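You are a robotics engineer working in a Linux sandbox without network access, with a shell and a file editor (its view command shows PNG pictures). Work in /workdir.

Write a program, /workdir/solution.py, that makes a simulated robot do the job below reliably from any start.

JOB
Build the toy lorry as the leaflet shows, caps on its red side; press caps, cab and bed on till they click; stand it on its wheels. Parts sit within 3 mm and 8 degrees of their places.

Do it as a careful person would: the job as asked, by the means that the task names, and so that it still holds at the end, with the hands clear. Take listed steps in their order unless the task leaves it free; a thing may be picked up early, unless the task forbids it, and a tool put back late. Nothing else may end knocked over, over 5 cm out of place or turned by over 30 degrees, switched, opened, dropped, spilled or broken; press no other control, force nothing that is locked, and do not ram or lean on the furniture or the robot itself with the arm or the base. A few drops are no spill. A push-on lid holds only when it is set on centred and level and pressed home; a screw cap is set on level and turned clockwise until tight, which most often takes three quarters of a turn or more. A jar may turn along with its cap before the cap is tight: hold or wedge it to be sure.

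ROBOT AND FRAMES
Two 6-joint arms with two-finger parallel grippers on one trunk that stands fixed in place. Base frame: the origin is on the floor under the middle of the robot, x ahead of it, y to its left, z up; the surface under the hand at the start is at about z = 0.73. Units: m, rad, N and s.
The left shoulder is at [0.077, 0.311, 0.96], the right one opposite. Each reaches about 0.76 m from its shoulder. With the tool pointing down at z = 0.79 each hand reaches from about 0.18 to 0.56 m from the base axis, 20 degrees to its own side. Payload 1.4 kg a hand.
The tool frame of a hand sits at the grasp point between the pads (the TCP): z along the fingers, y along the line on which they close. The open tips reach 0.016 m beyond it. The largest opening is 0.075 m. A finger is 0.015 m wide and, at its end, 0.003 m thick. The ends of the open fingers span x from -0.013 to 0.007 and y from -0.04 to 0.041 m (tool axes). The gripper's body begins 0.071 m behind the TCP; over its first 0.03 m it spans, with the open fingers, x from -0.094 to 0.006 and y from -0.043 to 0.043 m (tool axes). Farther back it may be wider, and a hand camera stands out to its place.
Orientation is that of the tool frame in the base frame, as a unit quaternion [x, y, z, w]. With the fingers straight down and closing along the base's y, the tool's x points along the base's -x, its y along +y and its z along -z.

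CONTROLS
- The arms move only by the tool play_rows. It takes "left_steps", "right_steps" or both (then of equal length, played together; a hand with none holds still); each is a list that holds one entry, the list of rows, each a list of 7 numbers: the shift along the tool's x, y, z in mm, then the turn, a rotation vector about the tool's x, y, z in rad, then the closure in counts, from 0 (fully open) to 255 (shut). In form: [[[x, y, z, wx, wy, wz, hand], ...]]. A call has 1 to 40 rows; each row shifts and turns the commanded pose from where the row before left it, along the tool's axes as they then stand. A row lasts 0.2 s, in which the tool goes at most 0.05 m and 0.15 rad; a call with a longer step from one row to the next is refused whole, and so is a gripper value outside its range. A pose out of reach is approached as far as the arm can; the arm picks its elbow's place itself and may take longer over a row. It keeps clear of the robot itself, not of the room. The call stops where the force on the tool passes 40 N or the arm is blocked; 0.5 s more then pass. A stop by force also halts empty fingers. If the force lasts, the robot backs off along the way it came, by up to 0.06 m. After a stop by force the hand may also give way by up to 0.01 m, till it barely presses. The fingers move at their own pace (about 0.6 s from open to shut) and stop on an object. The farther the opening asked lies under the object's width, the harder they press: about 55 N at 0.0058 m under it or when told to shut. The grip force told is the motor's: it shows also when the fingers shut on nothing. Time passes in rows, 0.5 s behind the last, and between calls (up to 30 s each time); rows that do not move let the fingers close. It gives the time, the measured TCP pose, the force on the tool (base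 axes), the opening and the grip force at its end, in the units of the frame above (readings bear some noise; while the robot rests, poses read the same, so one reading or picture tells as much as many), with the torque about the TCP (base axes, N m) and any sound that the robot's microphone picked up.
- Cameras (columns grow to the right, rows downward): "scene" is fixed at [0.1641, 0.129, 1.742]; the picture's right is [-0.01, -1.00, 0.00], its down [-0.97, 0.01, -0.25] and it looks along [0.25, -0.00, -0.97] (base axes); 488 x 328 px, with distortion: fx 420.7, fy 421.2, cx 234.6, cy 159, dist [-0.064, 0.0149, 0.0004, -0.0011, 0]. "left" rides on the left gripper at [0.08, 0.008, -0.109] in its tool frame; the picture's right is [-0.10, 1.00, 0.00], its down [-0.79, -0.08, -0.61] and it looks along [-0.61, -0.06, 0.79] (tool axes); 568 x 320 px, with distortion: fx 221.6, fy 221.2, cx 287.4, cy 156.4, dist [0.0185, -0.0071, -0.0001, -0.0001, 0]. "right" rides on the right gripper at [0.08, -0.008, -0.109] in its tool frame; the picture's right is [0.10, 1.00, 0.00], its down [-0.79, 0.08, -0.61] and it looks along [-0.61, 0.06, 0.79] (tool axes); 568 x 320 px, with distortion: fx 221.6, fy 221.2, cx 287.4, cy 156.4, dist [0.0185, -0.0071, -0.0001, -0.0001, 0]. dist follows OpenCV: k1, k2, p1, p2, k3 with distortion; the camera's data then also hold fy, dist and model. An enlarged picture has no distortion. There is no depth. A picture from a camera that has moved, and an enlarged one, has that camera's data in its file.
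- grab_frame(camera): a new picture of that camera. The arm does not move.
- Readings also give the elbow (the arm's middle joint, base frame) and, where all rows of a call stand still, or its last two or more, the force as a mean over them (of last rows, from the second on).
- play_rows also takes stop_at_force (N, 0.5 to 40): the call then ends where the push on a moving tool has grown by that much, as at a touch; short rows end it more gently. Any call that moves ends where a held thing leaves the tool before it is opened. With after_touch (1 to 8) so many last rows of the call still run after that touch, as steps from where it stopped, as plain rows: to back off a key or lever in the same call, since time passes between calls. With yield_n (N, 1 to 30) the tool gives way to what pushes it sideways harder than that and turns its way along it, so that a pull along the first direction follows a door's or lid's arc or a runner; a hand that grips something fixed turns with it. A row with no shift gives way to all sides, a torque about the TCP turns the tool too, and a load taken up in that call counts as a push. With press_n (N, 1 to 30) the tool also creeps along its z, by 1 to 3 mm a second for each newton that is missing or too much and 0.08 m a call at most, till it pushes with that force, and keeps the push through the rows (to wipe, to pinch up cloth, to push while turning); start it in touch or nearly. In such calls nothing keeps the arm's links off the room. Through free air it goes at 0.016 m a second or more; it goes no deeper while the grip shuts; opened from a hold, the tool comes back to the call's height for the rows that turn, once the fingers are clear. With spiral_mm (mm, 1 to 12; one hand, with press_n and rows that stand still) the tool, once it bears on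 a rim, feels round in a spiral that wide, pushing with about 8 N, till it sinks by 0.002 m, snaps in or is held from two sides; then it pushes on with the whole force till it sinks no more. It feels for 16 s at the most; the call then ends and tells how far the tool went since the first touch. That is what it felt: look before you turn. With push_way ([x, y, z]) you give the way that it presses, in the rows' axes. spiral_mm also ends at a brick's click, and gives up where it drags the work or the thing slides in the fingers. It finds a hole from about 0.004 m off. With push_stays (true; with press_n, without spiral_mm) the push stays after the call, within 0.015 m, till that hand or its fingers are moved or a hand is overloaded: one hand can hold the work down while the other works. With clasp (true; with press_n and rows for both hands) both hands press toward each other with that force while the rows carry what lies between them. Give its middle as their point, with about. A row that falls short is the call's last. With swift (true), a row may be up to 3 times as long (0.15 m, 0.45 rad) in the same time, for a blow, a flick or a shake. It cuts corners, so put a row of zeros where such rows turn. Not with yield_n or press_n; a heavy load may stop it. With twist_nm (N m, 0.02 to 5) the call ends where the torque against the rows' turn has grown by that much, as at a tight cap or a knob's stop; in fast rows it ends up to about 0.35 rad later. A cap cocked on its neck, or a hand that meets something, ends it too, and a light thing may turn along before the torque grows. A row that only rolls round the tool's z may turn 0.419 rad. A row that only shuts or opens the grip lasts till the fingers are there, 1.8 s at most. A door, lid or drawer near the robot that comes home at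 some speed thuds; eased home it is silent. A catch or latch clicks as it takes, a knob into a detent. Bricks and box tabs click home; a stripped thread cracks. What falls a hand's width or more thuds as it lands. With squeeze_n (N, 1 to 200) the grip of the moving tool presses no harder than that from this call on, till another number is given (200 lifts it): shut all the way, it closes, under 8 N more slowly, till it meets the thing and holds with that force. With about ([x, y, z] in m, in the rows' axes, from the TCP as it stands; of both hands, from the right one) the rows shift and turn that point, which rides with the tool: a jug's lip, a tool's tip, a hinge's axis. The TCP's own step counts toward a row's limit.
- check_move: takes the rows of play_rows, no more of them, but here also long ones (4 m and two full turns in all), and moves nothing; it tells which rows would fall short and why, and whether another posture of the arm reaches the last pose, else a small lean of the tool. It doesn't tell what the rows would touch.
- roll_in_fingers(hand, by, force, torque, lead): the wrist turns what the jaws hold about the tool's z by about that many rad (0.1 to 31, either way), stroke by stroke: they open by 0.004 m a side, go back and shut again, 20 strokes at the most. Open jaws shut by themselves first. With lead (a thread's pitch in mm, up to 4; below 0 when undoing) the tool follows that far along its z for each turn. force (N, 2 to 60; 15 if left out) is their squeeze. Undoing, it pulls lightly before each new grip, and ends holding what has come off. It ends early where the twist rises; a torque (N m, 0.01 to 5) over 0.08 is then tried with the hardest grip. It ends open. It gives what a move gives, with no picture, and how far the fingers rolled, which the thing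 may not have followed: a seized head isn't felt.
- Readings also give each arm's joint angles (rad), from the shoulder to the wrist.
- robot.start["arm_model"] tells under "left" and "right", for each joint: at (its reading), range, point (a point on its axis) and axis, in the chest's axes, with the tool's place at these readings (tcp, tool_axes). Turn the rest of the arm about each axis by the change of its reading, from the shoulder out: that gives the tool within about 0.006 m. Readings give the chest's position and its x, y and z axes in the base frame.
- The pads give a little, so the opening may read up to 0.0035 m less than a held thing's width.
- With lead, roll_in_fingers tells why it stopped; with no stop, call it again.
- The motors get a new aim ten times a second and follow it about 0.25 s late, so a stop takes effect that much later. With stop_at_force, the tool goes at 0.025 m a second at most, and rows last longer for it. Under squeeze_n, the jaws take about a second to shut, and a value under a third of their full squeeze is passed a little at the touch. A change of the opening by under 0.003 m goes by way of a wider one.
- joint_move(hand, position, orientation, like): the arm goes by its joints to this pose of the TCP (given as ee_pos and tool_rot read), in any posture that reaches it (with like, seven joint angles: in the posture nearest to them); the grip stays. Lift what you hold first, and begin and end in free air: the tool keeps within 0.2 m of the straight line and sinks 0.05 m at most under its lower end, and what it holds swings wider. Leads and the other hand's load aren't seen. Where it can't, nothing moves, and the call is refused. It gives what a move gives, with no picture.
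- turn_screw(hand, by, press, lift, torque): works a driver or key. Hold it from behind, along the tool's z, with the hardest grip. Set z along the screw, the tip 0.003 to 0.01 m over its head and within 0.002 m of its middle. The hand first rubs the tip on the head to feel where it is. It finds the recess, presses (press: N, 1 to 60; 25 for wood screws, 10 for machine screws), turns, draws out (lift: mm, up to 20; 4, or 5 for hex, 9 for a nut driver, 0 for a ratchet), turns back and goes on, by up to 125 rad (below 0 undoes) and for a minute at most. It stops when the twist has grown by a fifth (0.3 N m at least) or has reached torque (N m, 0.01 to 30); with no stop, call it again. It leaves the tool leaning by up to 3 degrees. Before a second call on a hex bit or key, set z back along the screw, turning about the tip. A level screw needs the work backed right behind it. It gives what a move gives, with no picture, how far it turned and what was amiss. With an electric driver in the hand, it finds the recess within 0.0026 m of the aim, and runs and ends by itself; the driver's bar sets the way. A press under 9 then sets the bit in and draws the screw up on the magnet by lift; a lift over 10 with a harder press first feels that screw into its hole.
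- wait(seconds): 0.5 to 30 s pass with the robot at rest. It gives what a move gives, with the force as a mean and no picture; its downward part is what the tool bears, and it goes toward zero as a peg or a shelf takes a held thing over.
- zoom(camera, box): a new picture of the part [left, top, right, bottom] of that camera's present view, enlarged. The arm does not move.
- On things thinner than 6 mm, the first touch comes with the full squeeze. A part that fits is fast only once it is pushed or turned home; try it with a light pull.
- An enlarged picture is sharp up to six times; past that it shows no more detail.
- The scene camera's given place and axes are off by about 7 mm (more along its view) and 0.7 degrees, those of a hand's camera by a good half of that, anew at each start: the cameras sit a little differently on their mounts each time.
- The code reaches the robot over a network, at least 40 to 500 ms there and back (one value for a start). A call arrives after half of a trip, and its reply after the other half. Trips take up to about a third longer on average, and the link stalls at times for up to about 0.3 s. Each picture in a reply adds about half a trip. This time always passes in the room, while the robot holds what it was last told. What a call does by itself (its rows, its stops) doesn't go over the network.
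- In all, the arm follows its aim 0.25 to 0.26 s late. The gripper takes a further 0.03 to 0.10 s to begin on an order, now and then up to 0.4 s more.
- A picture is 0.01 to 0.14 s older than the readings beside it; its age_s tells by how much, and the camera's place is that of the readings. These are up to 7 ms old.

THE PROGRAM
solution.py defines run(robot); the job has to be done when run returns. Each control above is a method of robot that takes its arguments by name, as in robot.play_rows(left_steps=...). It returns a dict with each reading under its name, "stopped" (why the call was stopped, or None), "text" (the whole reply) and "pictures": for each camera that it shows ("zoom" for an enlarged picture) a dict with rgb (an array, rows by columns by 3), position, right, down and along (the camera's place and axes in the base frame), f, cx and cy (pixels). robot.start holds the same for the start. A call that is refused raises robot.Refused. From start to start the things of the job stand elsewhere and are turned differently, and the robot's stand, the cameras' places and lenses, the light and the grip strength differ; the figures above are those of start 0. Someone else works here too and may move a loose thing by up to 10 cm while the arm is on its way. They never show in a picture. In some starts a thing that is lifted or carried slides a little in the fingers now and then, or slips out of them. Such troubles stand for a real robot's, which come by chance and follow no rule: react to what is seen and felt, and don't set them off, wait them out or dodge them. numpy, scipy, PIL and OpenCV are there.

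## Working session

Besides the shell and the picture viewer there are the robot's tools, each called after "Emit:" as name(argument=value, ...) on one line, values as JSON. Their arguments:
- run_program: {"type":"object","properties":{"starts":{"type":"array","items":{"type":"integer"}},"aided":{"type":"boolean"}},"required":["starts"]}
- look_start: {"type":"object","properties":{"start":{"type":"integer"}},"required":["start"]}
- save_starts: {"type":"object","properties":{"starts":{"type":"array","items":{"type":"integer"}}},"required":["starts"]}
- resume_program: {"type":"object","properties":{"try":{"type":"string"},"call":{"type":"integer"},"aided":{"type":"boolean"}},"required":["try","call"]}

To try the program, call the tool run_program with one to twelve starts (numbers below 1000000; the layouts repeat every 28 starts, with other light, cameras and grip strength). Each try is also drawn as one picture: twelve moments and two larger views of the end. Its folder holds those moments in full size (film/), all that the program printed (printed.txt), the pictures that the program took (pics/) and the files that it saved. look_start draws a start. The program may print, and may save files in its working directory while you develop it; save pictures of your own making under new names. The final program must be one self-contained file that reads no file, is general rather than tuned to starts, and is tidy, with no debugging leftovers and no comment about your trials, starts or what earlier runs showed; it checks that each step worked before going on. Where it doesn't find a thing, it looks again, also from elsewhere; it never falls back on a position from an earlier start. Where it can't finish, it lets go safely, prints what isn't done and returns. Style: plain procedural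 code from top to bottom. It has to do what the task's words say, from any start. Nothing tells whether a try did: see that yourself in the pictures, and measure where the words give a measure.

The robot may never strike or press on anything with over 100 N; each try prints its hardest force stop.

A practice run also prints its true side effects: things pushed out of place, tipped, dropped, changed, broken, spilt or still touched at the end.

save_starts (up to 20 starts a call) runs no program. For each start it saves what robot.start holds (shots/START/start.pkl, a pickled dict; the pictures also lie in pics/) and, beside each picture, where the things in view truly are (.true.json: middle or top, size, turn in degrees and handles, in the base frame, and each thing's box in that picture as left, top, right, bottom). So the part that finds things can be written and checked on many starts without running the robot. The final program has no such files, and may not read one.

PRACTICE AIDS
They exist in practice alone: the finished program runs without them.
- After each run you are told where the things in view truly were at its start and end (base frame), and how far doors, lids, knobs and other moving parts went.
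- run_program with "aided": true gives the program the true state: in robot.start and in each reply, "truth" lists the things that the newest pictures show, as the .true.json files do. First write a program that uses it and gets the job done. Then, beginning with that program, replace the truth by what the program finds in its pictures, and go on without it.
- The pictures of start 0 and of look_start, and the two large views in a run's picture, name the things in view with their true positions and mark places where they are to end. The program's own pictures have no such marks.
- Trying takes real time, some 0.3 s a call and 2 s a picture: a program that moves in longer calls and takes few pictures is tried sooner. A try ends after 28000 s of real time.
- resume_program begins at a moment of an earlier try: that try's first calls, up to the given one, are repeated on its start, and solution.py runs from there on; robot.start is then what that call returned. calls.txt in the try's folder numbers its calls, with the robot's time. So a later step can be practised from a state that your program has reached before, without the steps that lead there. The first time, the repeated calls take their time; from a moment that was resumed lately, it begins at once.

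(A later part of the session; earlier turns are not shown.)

```bash
cd /workdir && awk '$1>=190 && $1<=262' runs/026_start12/log.txt | cut -c1-190; grep -B12 -A8 "SETBACK" runs/026_start5/log.txt | cut -c1-200; grep -B4 -A3 SETBACK runs/026_start1/log.txt | cut -c1-150 | head -34
```

```text
 190   228  push 0 F [ 0.1 -0.1 -0.5] at 
 195   235 NOTICED chassis [386.4  86.4   0. ] [-0. -0.  1.] 1 (0.73, 0.01, 0.8)
 196   235 SEARCHED chassis 1 calls 4 bed11(355,-271) jig36(495,-29) whe17(434,376) whe14(290,385) cab20(558,-293) lea0(573,17 up[0. 1. 0.]) cap6(401,-408) cap7(293,-146) spa21(531,172) spa9
 196   235 MOVE cost 20.5 ('chassis', 'jig') cpu 0
 196   235 PICK chassis left [386.2  86.7 730. ] up [-0. -0.  1.] dir 15.0 gripcost 0.0 w44
 199   241  at lean 0 q [-38.  41.  88.  49.   3.  46.] | whe+0.95/0.7 cha+0.81/0.5
 200   241  check True tool z 82 | whe+0.94/0.5 spa+1.00/0.3 cha+0.82/0.5
 202   243  check True tool z 45 | cha+0.82/0.7
 204   244  check True tool z 25 | cha+0.83/1.2
 205   246  settled 1 [ 1.3  0.1 -0.2]
 206   246  check True tool z 21 | cha+0.92/1.3
 206   246  settled 0 [ 0.9 -0.6 -0.1]
 209   249  held 43.3 [-0.9 -0.  -0.9] [-0.  -0.6  0.2] (0.92, 0.89, 0.51)
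 209   249 PUT chassis on jig
 211   255  at lean 90 q [-56.  53. 103. -69. -54.  91.] | jig+1.00/1.1 whe+0.92/1.2 whe+0.98/1.2 axl+1.00/0.4 axl+0.95/1.1 spa+0.75/0.1 spa+0.88/0.9 cha+0.89/4.1
 214   257  in h106 miss [ 2.4 -1.3  3.6]  err[ -0.2 -22.4   0.3] tilt90/0 | jig+1.00/1.2 whe+0.98/1.3 whe+0.97/0.9 axl+0.89/0.3 axl+0.92/0.9 spa+0.87/0.4 spa+0.87/0.5 cha+0.88/4.8
 218   260  in h89 miss [-0.1  0.8  1.3]  err[ -0.7 -22.4  -0.4] tilt90/0 | jig+1.00/1.2 whe+0.97/0.2 whe+0.97/0.6 axl+0.90/0.1 axl+0.94/0.6 spa+0.87/0.3 spa+0.80/0.1 cha+0.86/0.2
 218   260  settled 0 [-0.1  0.8  0.3]
 219   261  height 83.5 of 84.0 side [ 2.  -3.8] F [-1.8  1.   2.4]
 219   261  height 83.5 of 84.0 side [ 2.  -3.8] F [-1.8  1.   2.4]
 223   264  in h89 miss [-0.   0.3 -3.4]  err[ -1.  -21.6   0.3] tilt90/0 | jig+1.00/0.9 whe+0.95/0.7 whe+0.98/0.7 axl+0.91/0.2 axl+0.91/0.4 spa+0.87/0.4 spa+0.90/0.3 cha+0.82/0.1
 227   267  settled 4 [-1.5 -0.3 -0.2]
 228   268  height 82.0 of 84.0 side [ 0.8 -2.7] F [-1.4  1.2  1.9]
 228   268  height 82.0 of 84.0 side [ 0.8 -2.7] F [-1.4  1.2  1.9]
 232   271  in h89 miss [-0.4 -0.7 -4.1]  err[ -1.4 -21.6   0. ] tilt90/0 | jig+1.00/0.9 whe+1.00/0.5 whe+0.98/0.6 axl+1.00/0.1 axl+0.96/0.2 spa+0.87/0.0 spa+0.90/0.2 cha+0.84/4.7
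 233   272  settled 1 [-0.5 -0.  -0.2]
 234   273  height 81.1 of 84.0 side [-0.3 -2. ] F [-1.2  0.9  2.5]
 235   274  height 80.6 of 84.0 side [ 2.7 -3.2] F [0.1 0.  3.8]
 239   276  in h89 miss [ 0.4 -1.2  1.3]  err[ -1.  -22.4   0.6] tilt90/0 | jig+1.00/1.4 whe+0.98/1.7 whe+0.96/1.3 axl+0.89/0.4 axl+0.94/0.9 spa+1.00/0.2 spa+0.77/0.4 cha+0.86/0.1
 241   279  settled 2 [ 0.4  0.5 -1.5]
 242   280  height 83.6 of 84.0 side [ 1.3 -1.4] F [-0.2  0.9  1.8]
 242   280  height 83.6 of 84.0 side [ 1.3 -1.4] F [-0.2  0.9  1.8]
 246   282  in h89 miss [1.8 0.3 1.5]  err[ -0.6 -21.7  -0.7] tilt90/0 | jig+1.00/1.0 whe+0.98/2.3 whe+0.95/1.3 axl+0.90/0.4 axl+0.97/0.5 spa+0.93/0.7 spa+0.87/0.5 cha+0.85/0.1
 250   286  settled 4 [-0.   0.2 -1.4]
 251   287  height 82.7 of 84.0 side [ 0.6 -2.3] F [-0.7  1.   3.1]
 251   287  height 82.7 of 84.0 side [ 0.6 -2.3] F [-0.7  1.   3.1]
 255   289  in h89 miss [-2.  -0.8  0.1]  err[ -0.7 -22.5  -0.2] tilt90/0 | jig+1.00/1.1 whe+0.97/2.1 whe+1.00/1.1 axl+1.00/0.1 axl+0.93/0.1 spa+0.93/0.3 spa+0.90/0.5 cha+0.87/0.1
 259   293  settled 4 [0.  0.6 0.4]
 260   294  height 82.4 of 84.0 side [ 0.6 -2.4] F [-0.8  1.4  4.4]
 260   294  height 82.4 of 84.0 side [ 0.6 -2.4] F [-0.8  1.4  4.4]
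 260   294 SETBACK the chassis does not go on
 261   295  push 0 F [-0.8 -0.5 -0.1] at [ -9.   -9.1 152. ]
 262   297 PUT chassis on table
 503   671  check True tool z 56 | bed+0.99/1.0
 505   673  check True tool z 36 | bed+0.95/2.6
 509   677  settled 4 [ 0.3  0.9 -0.6]
 510   677  check True tool z 30 | bed+0.96/1.7
 510   677  settled 0 [-0.2 -0.5 -0. ]
 513   682  held 52.9 [ 0.5 -0.  -0.3] [ 0.2 -0.2  0.1] (0.99, 2.21, 0.93)
 513   682 PUT bed on chassis
 515   686  at lean 40 q [54. 57. 58. 24. 13. 18.] | cab+0.99/1.0 bed+0.96/0.8 whe+1.00/0.4
 518   689  in h29 miss [1.9 2.5 4.9]  err[ 0.2 -1.1 -0.6] tilt0/0 | cab+1.00/1.2 bed+0.96/1.9 whe+1.00/0.7
 522   692  in h12 miss [2.1 2.1 4.6]  err[-0.1  0.2 -0.3] tilt0/0 | cab+0.99/1.5 whe+1.00/1.1
 526   696  in h12 miss [ 0.7 -1.6  0.9]  err[ 0.3  0.2 -0.5] tilt0/0 | cab+0.99/1.3 whe+0.93/2.1
 530   699  in h12 miss [-0.9 -2.3 -2.4]  err[-0.1  0.9 -0.2] tilt1/0 | cab+0.98/2.2
 530   699 SETBACK the chassis is not where it stood
 531   700  push 0 F [-0.4  1.2 -0.6] at [-34.5  -2.7  33.2]
 532   702 PUT bed on table
 534   704  at lean 40 q [ 37.  31. 112.   9. -32. -46.] | bed+1.00/1.9
 537   707  in h32 miss [1.9 3.9 3.1]  | bed+0.98/1.5
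 539   708  in h10 miss [-2.3 -1.2 -0.5]  | bed+0.92/1.2
 541   711  push 0 F [-1.4 -0.4  1.4] at [373.9  -2.2  -0. ]
 547   725 NOTICED cap [361.7 181.9  -0. ] [ 0. -0.  1.] 1 (0.75, 0.01, 1.0)
 547   725 NOTICED spacer [399.5  89.9  -0. ] [ 0. -0.  1.] 1 (0.83, 0.02, 1.0)
 321   412 PICK spacer left [178.6 348.9 730. ] up [0. 0. 1.] dir 0 gripcost 0.0 w11
 324   417  at lean 20 q [ 18.  19. 138.  45.  -2.   5.] | jig+1.00/0.2 cap+1.00/0.3
 325   417  check False tool z 69 | 
 327   420  check False tool z 34 | 
 327   420 SETBACK the spacer does not show under the fingers
 328   421  push 0 F [-0.8  0.7 -0.5] at 
 333   428 NOTICED spacer [178.7 349.1  -0. ] [ 0. -0.  1.] 1 (1.0, 0.02, 1.0)
 334   428 SEARCHED spacer 1 calls 4 cab57(479,-183) bed20(242,-319) whe31(489,472) whe29(327,344) jig85(459,115) lea0(634,149 up[0. 1. 0.]) cap15(376
--
 334   428 PICK spacer left [178.5 348.7 730. ] up [0. 0. 1.] dir 0 gripcost 0.0 w11
 337   432  at lean 20 q [ 18.  19. 137.  46.  -1.   6.] | jig+1.00/0.6 cap+1.00/0.6
 338   432  check False tool z 71 | 
 340   434  check False tool z 36 | 
 340   434 SETBACK the spacer does not show under the fingers
 341   436  push 0 F [ 0.5 -0.3 -0.5] at 
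 346   442 NOTICED spacer [178.5 348.9  -0. ] [0. 0. 1.] 1 (1.0, 0.03, 1.0)
 347   442 SEARCHED spacer 1 calls 4 cab57(479,-183) bed21(242,-319) whe32(489,472) whe29(327,344) jig86(459,115) lea0(634,149 up[0. 1. 0.]) cap16(376
--
 347   442 PICK spacer left [178.5 348.7 730. ] up [0. 0. 1.] dir 0 gripcost 0.0 w11
 350   446  at lean 20 q [ 18.  18. 137.  46.  -1.   5.] | jig+1.00/0.6 cap+1.00/0.6
 351   446  check False tool z 72 | 
 353   448  check False tool z 36 | 
 353   448 SETBACK the spacer does not show under the fingers
 354   450  push 0 F [-0.4  0.3 -1.5] at 
 359   456 NOTICED spacer [179.  348.9  -0. ] [-0. -0.  1.] 1 (1.0, 0.02, 1.0)
 360   456 SEARCHED spacer 1 calls 4 cab57(479,-183) bed22(242,-319) whe33(489,472) whe29(327,344) jig87(459,115) lea0(634,149 up[0. 1. 0.]) cap17(376
--
 360   456 PICK spacer left [178.7 348.6 730. ] up [0. 0. 1.] dir 0 gripcost 0.0 w11
 363   460  at lean 20 q [ 18.  19. 137.  46.  -1.   5.] | jig+1.00/0.6 cap+1.00/0.6
 364   460  check False tool z 71 | 
 366   462  check False tool z 37 | 
 366   462 SETBACK the spacer does not show under the fingers
 367   464  push 0 F [ 0.4  0.4 -1.9] at 
 372   470 NOTICED spacer [178.6 349.1  -0. ] [ 0. -0.  1.] 1 (1.0, 0.03, 1.0)
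```

```bash
cd /workdir && wc -l src/*.py && cat v/ed.py && cat build.py
```

```text
  152 src/10_geometry.py
   91 src/20_shapes.py
  187 src/30_filter.py
  198 src/40_vision.py
  108 src/50_motion.py
  124 src/55_room.py
  325 src/60_looking.py
  121 src/65_survey.py
  298 src/70_planning.py
  197 src/80_handling.py
  182 src/90_run.py
  139 src/dev.py
 2122 total
import sys
def edit(name,*pairs):
    p='/workdir/src/'+name; s=open(p).read()
    for a,b in zip(pairs[::2],pairs[1::2]):
        assert s.count(a)==1,(name,s.count(a),a)
        s=s.replace(a,b)
    open(p,'w').write(s)
def swap(name,start,end,new):
    """Replaces from the line that begins with start up to (not including) the one that begins with end."""
    p='/workdir/src/'+name; s=open(p).read()
    assert s.count('\n'+start)==1,(start,s.count('\n'+start))
    i=s.index('\n'+start)+1; j=s.index('\n'+end,i)+1 if end else len(s)
    open(p,'w').write(s[:i]+new+s[j:])
import glob,sys
src=''.join(open(f).read() for f in sorted(glob.glob('/workdir/src/[0-9]*.py')))
open('/workdir/core.py','w').write(src)
if len(sys.argv)>1 and sys.argv[1]=='final': open('/workdir/solution.py','w').write(src)
elif len(sys.argv)>1: open('/workdir/solution.py','w').write(src+'\n\n'+open('/workdir/src/dev.py').read()+'\n'+''.join(a+'\n' for a in sys.argv[2:]))
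```

```bash
cd /workdir && cat src/10_geometry.py src/20_shapes.py src/30_filter.py
```

```text
"""Builds the toy lorry on the two axles that stand in the jig, then stands it on its wheels.

The hand cameras find the parts by colour and measure them by fitting their outlines. A Kalman
filter joins these measurements and learns on the way how far each arm truly is from its readings.
"""
import functools
import itertools

import cv2
import numpy as np
from scipy.spatial import ConvexHull
from scipy.spatial.transform import Rotation

MM = 0.001
DEG = np.pi / 180
UP = np.array([0.0, 0.0, 1.0])
HANDS = ("left", "right")


class Record:
    """Named values."""

    def __init__(self, **values):
        self.__dict__.update(values)


class Setback(Exception):
    """An attempt at a step has failed."""


# ---------------------------------------------------------------- poses


def turn_x(a):
    c, s = np.cos(a), np.sin(a)
    return np.array([[1, 0, 0], [0, c, -s], [0, s, c]])


def turn_y(a):
    c, s = np.cos(a), np.sin(a)
    return np.array([[c, 0, s], [0, 1, 0], [-s, 0, c]])


def turn_z(a):
    c, s = np.cos(a), np.sin(a)
    return np.array([[c, -s, 0], [s, c, 0], [0, 0, 1]])


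def rotation(vector):
    return cv2.Rodrigues(np.array(vector, float))[0]


def rotation_vector(R):
    return Rotation.from_matrix(R).as_rotvec()


def pose(position=(0, 0, 0), R=np.eye(3)):
    T = np.eye(4)
    T[:3, :3], T[:3, 3] = R, position
    return T


def inverse(T):
    return pose(-T[:3, :3].T @ T[:3, 3], T[:3, :3].T)


def apply(T, points):
    return np.asarray(points) @ T[:3, :3].T + T[:3, 3]


def shifted(T, shift):
    return pose(T[:3, 3] + shift, T[:3, :3])


def nudged(T, step):
    """T after a shift and a turn about its own origin, both along the axes T is given in."""
    return pose(T[:3, 3] + step[:3], rotation(step[3:]) @ T[:3, :3])


def difference(A, B):
    """The step that nudges B to A."""
    return np.r_[A[:3, 3] - B[:3, 3], rotation_vector(A[:3, :3] @ B[:3, :3].T)]


def yaw_of(T):
    return np.arctan2(T[1, 0], T[0, 0])


def leaning(position, heading, lean):
    """A tool pose with the fingers down, leaning so that they point toward the heading."""
    return pose(position, turn_z(heading) @ turn_y(np.pi - lean))


def norm(v):
    return np.linalg.norm(v, axis=-1)


# ---------------------------------------------------------------- the arms

BASE = {"left": np.array([0.06, 0.3, 0.96]), "right": np.array([0.06, -0.3, 0.96])}
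OUTWARD = {"left": 1.0, "right": -1.0}
SHOULDER, UPPER_ARM, WRIST = 0.02, 0.264, 0.074
FOREARM, FOREARM_BEND = np.hypot(0.06, 0.245), np.arctan2(0.06, 0.245)
WRIST_TO_TCP = np.array([0.044, 0.0, 0.1663])
JOINT_LOW = np.array([-2.58, -1.535, 0.40, -1.535, -1.535, -2.059])
JOINT_HIGH = np.array([2.58, 2.059, 3.054, 1.535, 1.535, 2.059])


def arm_chain(hand, q):
    """Shoulder, elbow, forearm's end, wrist frame and tool pose for six joint angles."""
    swing, tilt = turn_z(q[0]), q[1] + q[2] + q[3]
    out = swing[:, 0]
    shoulder = BASE[hand] + SHOULDER * out
    elbow = shoulder + UPPER_ARM * (np.sin(q[1]) * out + np.cos(q[1]) * UP)
    slope = q[1] + q[2] - FOREARM_BEND
    end = elbow + FOREARM * (np.sin(slope) * out + np.cos(slope) * UP)
    wrist = pose(end + WRIST * (np.sin(tilt) * out + np.cos(tilt) * UP), swing @ turn_y(tilt))
    R = wrist[:3, :3] @ turn_x(q[4]) @ turn_z(q[5])
    return shoulder, elbow, end, wrist, pose(wrist[:3, 3] + R @ WRIST_TO_TCP, R)


def tool_pose(hand, q):
    return arm_chain(hand, q)[4]


def joint_angles(hand, T, straightest=FOREARM_BEND):
    """Joint angles for a tool pose, elbow up. A pose out of reach is approached with the elbow at its straightest."""
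    wrist = T[:3, 3] - T[:3, :3] @ WRIST_TO_TCP - BASE[hand]
    swing = np.arctan2(wrist[1], wrist[0])
    R = turn_z(-swing) @ T[:3, :3]
    tilt = np.arctan2(R[0, 2], R[2, 2]) % (2 * np.pi)
    out = np.hypot(wrist[0], wrist[1]) - SHOULDER - WRIST * np.sin(tilt)
    up = wrist[2] - WRIST * np.cos(tilt)
    cosine = (out**2 + up**2 - UPPER_ARM**2 - FOREARM**2) / (2 * UPPER_ARM * FOREARM)
    bend = max(np.arccos(min(max(cosine, -1), 1)), straightest - FOREARM_BEND)
    lift = np.arctan2(out, up) - np.arctan2(FOREARM * np.sin(bend), UPPER_ARM + FOREARM * np.cos(bend))
    elbow = bend + FOREARM_BEND
    return np.array([swing, lift, elbow, tilt - lift - elbow,
                     -np.arctan2(R[1, 2], np.hypot(R[1, 0], R[1, 1])), np.arctan2(R[1, 0], R[1, 1])])


def gravity_load(hand, q):
    """Rough torques of the arm's own weight on its joints, under which the joints flex."""
    shoulder, elbow, end, wrist, tool = arm_chain(hand, q)
    middle = wrist[:3, 3]
    masses = np.array([1.3, 1.0, 0.45, 1.0])
    centres = np.array([(shoulder + elbow) / 2, (elbow + end) / 2, (end + middle) / 2, middle + 0.05 * tool[:3, 2]])
    load = np.zeros(6)
    for joint, (origin, axis) in enumerate(zip((shoulder, elbow, end, middle), wrist[:3, [1, 1, 1, 0]].T)):
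        lever = masses[joint:] @ (centres[joint:] - origin)
        load[joint + 1] = 9.81 * (lever[0] * axis[1] - lever[1] * axis[0])
    return load


# ---------------------------------------------------------------- shapes
# Everything is made of convex shapes. A shape's tone says how it stands out from what is behind it.


def shape(points, tone=None, rounding=0.0, facing=None, hollow=False):
    """A convex shape given in mm; one with a facing is a flat mark seen from that side only."""
    points = np.array(points, float) * MM
    planes = None
    if facing is None:
        planes = np.unique(ConvexHull(points).equations.round(7), axis=0) - [0, 0, 0, rounding * MM]
    return Record(points=points, tone=tone, rounding=rounding * MM, facing=facing, planes=planes,
                  middle=(points.max(0) + points.min(0)) / 2, half=np.ptp(points, axis=0) / 2 + rounding * MM,
                  is_round=len(points) > 8, is_solid=facing is None and not hollow)


def block(xs, ys, zs, tone=None, rounding=0.0, **sort):
    spans = [(low + rounding, high - rounding) for low, high in (xs, ys, zs)]
    return shape(list(itertools.product(*spans)), tone, rounding, **sort)


def ring(radius, z, x=0.0, corners=40):
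    angles = np.arange(corners) * 2 * np.pi / corners
    radius = radius * (1 + np.pi**2 / (3 * corners**2))
    return np.c_[x + radius * np.cos(angles), radius * np.sin(angles), np.full(corners, z)]


def drum(radius, low, high, tone=None, x=0.0, corners=40):
    return shape(np.r_[ring(radius, low, x, corners), ring(radius, high, x, corners)], tone)


def disc(radius, z, tone, x=0.0):
    return shape(ring(radius, z, x), tone, facing=UP)


TABLE_Z = 0.73
JIG_TOP, AXLE_LENGTH, AXLE_X = 18 * MM, 112 * MM, 55 * MM
CHASSIS_WIDTH, CHASSIS_DECK, AXLE_HEIGHT = 44 * MM, 18 * MM, 9 * MM
PEGS = (-63, -3, 35, 63)
PEG_LENGTH = 7 * MM
ON_DECK_X = {"cab": 53 * MM, "bed": -33 * MM}
LEAFLET_SLOPE = 62 * DEG

SHAPES = {
    "table": [],
    "fingertips": [],
    "wheel": [drum(26, 0, 14, "dark"), disc(12.7, 14, "yellow")],
    "spacer": [shape(np.vstack([ring(r, z, corners=24) for r, z in ((5.15, 0), (5.5, 0.35), (5.5, 13.65), (5.15, 14))]),
                     "dark")],
    "cap": [shape(np.vstack([ring(6, 0, corners=24)] + [ring(3 + 3 * np.cos(a), 12 + 3 * np.sin(a), corners=24)
                                                      for a in np.linspace(0, np.pi / 2, 5)]), "red")],
    "chassis": [block((-85, 85), (-22, 22), (0, 18), "wood"),
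                block((-42, 42), (-22, -22), (3, 15), "red", facing=(0, -1, 0))]
               + [drum(3, 18, 25, x=x, corners=8) for x in PEGS],
    "cab": [block((-30, 30), (-23, 23), (0, 9), "blue"), block((-30, 8), (-23, 23), (9, 50), "blue", 2),
            block((8, 30), (-23, 23), (9, 27), "blue", 2)],
    "bed": [block((-50, 50), (-27, 27), (0, 28), "yellow", hollow=True)]
           + [block((-50, 50), ys, (0, 28)) for ys in ((-27, -23), (23, 27))]
           + [block(xs, (-27, 27), (0, 28)) for xs in ((-50, -46), (46, 50))],
    "jig": [block((-85, 85), (-25, 25), (0, 18), "wood"), block((-106, 106), (-11, 11), (0, 6))],
    "stack": [block((-85, 85), (-26, 26), (18, 118))],
    "stand": [block((-90, 165), (-450, 450), (810, 865)), drum(25, 865, 1700, x=-55, corners=8)],
    "axle": [shape(np.r_[ring(2, 0, corners=16), ring(2, 109, corners=16), ring(0.8, 112, corners=16)], "steel"),
             disc(6, 0, "light")],
    "leaflet": [block((-210, 210), (0, 300), (-150, 0)), block((-210, 210), (0, 300), (0, 0), "light", facing=UP)],
}
ROUND = ("wheel", "spacer", "cap", "axle")
HEIGHT = {"wheel": 14 * MM, "spacer": 14 * MM, "cap": 15 * MM, "chassis": 18 * MM, "cab": 50 * MM, "bed": 28 * MM,
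          "jig": JIG_TOP}
WIDTH = {"wheel": 52 * MM, "spacer": 11 * MM, "cap": 12 * MM, "chassis": 44 * MM, "cab": 46 * MM, "bed": 54 * MM,
         "jig": 50 * MM}
LENGTH = {**WIDTH, "chassis": 170 * MM, "cab": 60 * MM, "bed": 100 * MM, "jig": 170 * MM}
PARTS = {"wheel": 4, "cab": 1, "bed": 1, "chassis": 1, "cap": 2, "spacer": 4}

# A finger in slices along the tool's z: (z, x of its back, thickness), in mm. Its front is at x = 7.
FINGER = [(16, -4.9, 2.8), (7, -9, 4), (-8, -24, 7), (-16, -32, 9), (-34, -54, 16), (-49, -89, 22), (-56, -110, 24),
          (-71, -110, 24)]
FULL_OPENING = 75 * MM
PINCH = np.array([1.5, 0, 10]) * MM


def finger_slab(slices, side, opening, tone=None):
    half = opening / MM / 2
    return shape([(x, side * y, z) for z, back, thick in slices for x in (7, back) for y in (half, half + thick)], tone)


def gripper_shapes(opening):
    """The fingers and the body behind them, as far as they hide things from the hand's camera."""
    return [block((-94, 8), (-45, 45), (-95, -62))] + [
        finger_slab(slices, side, opening) for side in (-1, 1) for slices in (FINGER[:3], FINGER[2:5], FINGER[4:])]


# ---------------------------------------------------------------- what is known: a Kalman filter
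# Each arm has 24 unknowns: joint offsets, joint flex, a passing joint error and the camera's seat.
# Each thing has 6: its pose on its parent, which is another thing or a hand.

OFFSET, FLEX, PASSING, SEAT = (slice(6 * k, 6 * k + 6) for k in range(4))
PASSING_SPREAD = np.array([3.0, 3.0, 3.0, 3.5, 3.5, 3.5]) * 1e-3
PASSING_TRAVEL = np.array([0.01, 0.3, 0.3, 0.3, 0.05, 0.05])
ARM_SPREAD = np.r_[np.array([1.2, 2.5, 2.5, 2.5, 2.0, 2.0]) * DEG, np.array([0, 2, 3.5, 10, 10, 0]) * 1e-3,
                   PASSING_SPREAD, np.array([3, 3, 7]) * MM, [0.35 * DEG] * 3]


def spread(shift, turn):
    """Six standard deviations from shifts in mm and turns in degrees."""
    return np.r_[np.broadcast_to(shift, 3) * MM, np.broadcast_to(turn, 3) * DEG]


def lying_spread(kind, T):
    """How little is known of a thing that rests somewhere near T on the table."""
    return spread((50, 50, 0.1), (0.1, 0.1, 0 if kind in ROUND and abs(T[2, 2]) > 0.9 else 15))


def cross_matrix(v):
    return np.array([[0, -v[2], v[1]], [v[2], 0, -v[0]], [-v[1], v[0], 0]])


def to_twist(origin, axes):
    """Maps a step about origin, along axes, to a twist of the base frame."""
    return np.block([[axes, cross_matrix(origin) @ axes], [np.zeros((3, 3)), axes]])


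def start_filter(w):
    """The joint offsets may be large, but they leave the tool near its reading in a usual posture."""
    w.P = np.diag(np.r_[ARM_SPREAD, ARM_SPREAD]**2)
    for hand, arm in w.arms.items():
        usual = leaning((0.4, 0.15 * OUTWARD[hand], 0.85), 0, 0)
        J = np.linalg.solve(to_twist(usual[:3, 3], np.eye(3)), tool_twists(w, arm, joint_angles(hand, usual)))[:3]
        learn(w, J, np.eye(3) / (10 * MM)**2, np.zeros(3))


def rows_of(w, thing):
    first = 48 + 6 * w.things.index(thing)
    return np.arange(first, first + 6)


def add_thing(w, kind, parent, T, deviations):
    thing = Record(kind=kind, parent=parent, T=T, shapes=SHAPES[kind], seen=0, missed=0, failures=0, direction=0)
    w.things.append(thing)
    w.P = np.pad(w.P, (0, 6))
    w.P[-6:, -6:] = np.diag(deviations**2)
    return thing


def drop_thing(w, thing):
    for child in children(w, thing):
        drop_thing(w, child)
    rows = rows_of(w, thing)
    w.P = np.delete(np.delete(w.P, rows, 0), rows, 1)
    w.things.remove(thing)


def children(w, parent):
    return [thing for thing in w.things if thing.parent is parent]


def family(w, thing):
    return [thing] + [member for child in children(w, thing) for member in family(w, child)]


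def base_of(w, thing):
    """What carries the thing and is itself on the table or in a hand, or else the thing itself."""
    return thing if thing is w.table or thing.parent.kind in ("table", "arm") else base_of(w, thing.parent)


def loose(w, kind):
    return [thing for thing in children(w, w.table) if thing.kind == kind]


def joint_error(arm, q):
    return arm.x[OFFSET] + arm.x[FLEX] * gravity_load(arm.hand, q) + arm.x[PASSING]


def true_joints(arm):
    return arm.q + joint_error(arm, arm.q)


def where(item):
    """The best estimate of a thing's or a tool's true pose."""
    if item is None:
        return np.eye(4)
    if item.kind == "arm":
        return tool_pose(item.hand, true_joints(item))
    return where(item.parent) @ item.T


def corners_of(thing, T):
    return apply(T, np.vstack([s.points for s in thing.shapes]))


def reading_for(arm, true):
    """The joint readings at which the joints truly have these angles."""
    return true - joint_error(arm, true - arm.x[OFFSET])


def joints_toward(arm, T):
    """The true joint angles that bring the tool to T, or as near to it as the elbow allows."""
    return joint_angles(arm.hand, T, JOINT_LOW[2] + 0.035 + max(arm.x[OFFSET][2], 0))


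def camera_pose(arm):
    return where(arm) @ arm.mount @ nudged(np.eye(4), arm.x[SEAT])


def tool_twists(w, arm, q):
    true = q + joint_error(arm, q)
    T = tool_pose(arm.hand, true)
    steps = [difference(tool_pose(arm.hand, true + 1e-5 * e), T) / 1e-5 for e in np.eye(6)]
    joints = to_twist(T[:3, 3], np.eye(3)) @ np.transpose(steps)
    J = np.zeros((6, len(w.P)))
    J[:, arm.rows[:18]] = np.hstack([joints, joints * gravity_load(arm.hand, q), joints])
    return J


def twists(w, item):
    """How a thing's or a tool's pose depends on the unknowns."""
    if item is None:
        return np.zeros((6, len(w.P)))
    if item.kind == "arm":
        return tool_twists(w, item, item.q)
    J = twists(w, item.parent)
    J[:, rows_of(w, item)] = to_twist(where(item)[:3, 3], where(item.parent)[:3, :3])
    return J


def camera_twists(w, arm):
    J, C = twists(w, arm), camera_pose(arm)
    J[:, arm.rows[SEAT]] = to_twist(C[:3, 3], C[:3, :3])
    return J


def note_joints(w, arm, q):
    """Takes new joint readings; the passing error fades with the way gone."""
    way = abs(q - arm.q) + 0.01 * norm(q - arm.q)
    kept = np.exp(-np.maximum(way / PASSING_TRAVEL, norm(q - arm.q) / 0.6))
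    rows = arm.rows[PASSING]
    arm.q = q
    arm.x[PASSING] *= kept
    w.P[rows] *= kept[:, None]
    w.P[:, rows] *= kept
    w.P[rows, rows] += (1 - kept**2) * PASSING_SPREAD**2


def loosen(w, thing, deviations):
    """The thing may have moved on its parent by about so much."""
    rows = rows_of(w, thing)
    w.P[rows, rows] += deviations**2


def seat(w, thing, parent, T, deviations):
    """The thing is known to sit on parent at T."""
    rows = rows_of(w, thing)
    w.P[rows], w.P[:, rows] = 0, 0
    thing.parent, thing.T = parent, T
    loosen(w, thing, deviations)


def hand_over(w, thing, parent):
    """The thing stays where it is and from now on moves with parent."""
    T, frame, rows = where(thing), where(parent), rows_of(w, thing)
    A = np.eye(len(w.P))
    A[rows] = np.linalg.solve(to_twist(T[:3, 3], frame[:3, :3]), twists(w, thing) - twists(w, parent))
    w.P = A @ w.P @ A.T
    thing.parent, thing.T = parent, inverse(frame) @ T


def learn(w, J, weight, pull):
    """Takes in a measurement of J times the unknowns, given as an information matrix and vector."""
    PJ = w.P @ J.T
    gain = PJ @ np.linalg.inv(np.eye(len(J)) + weight @ J @ PJ)
    step = gain @ pull
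    w.P -= gain @ weight @ PJ.T
    w.P = (w.P + w.P.T) / 2
    for arm in w.arms.values():
        arm.x += step[arm.rows]
    for thing, own in zip(w.things, step[48:].reshape(-1, 6)):
        thing.T = nudged(thing.T, own)
```

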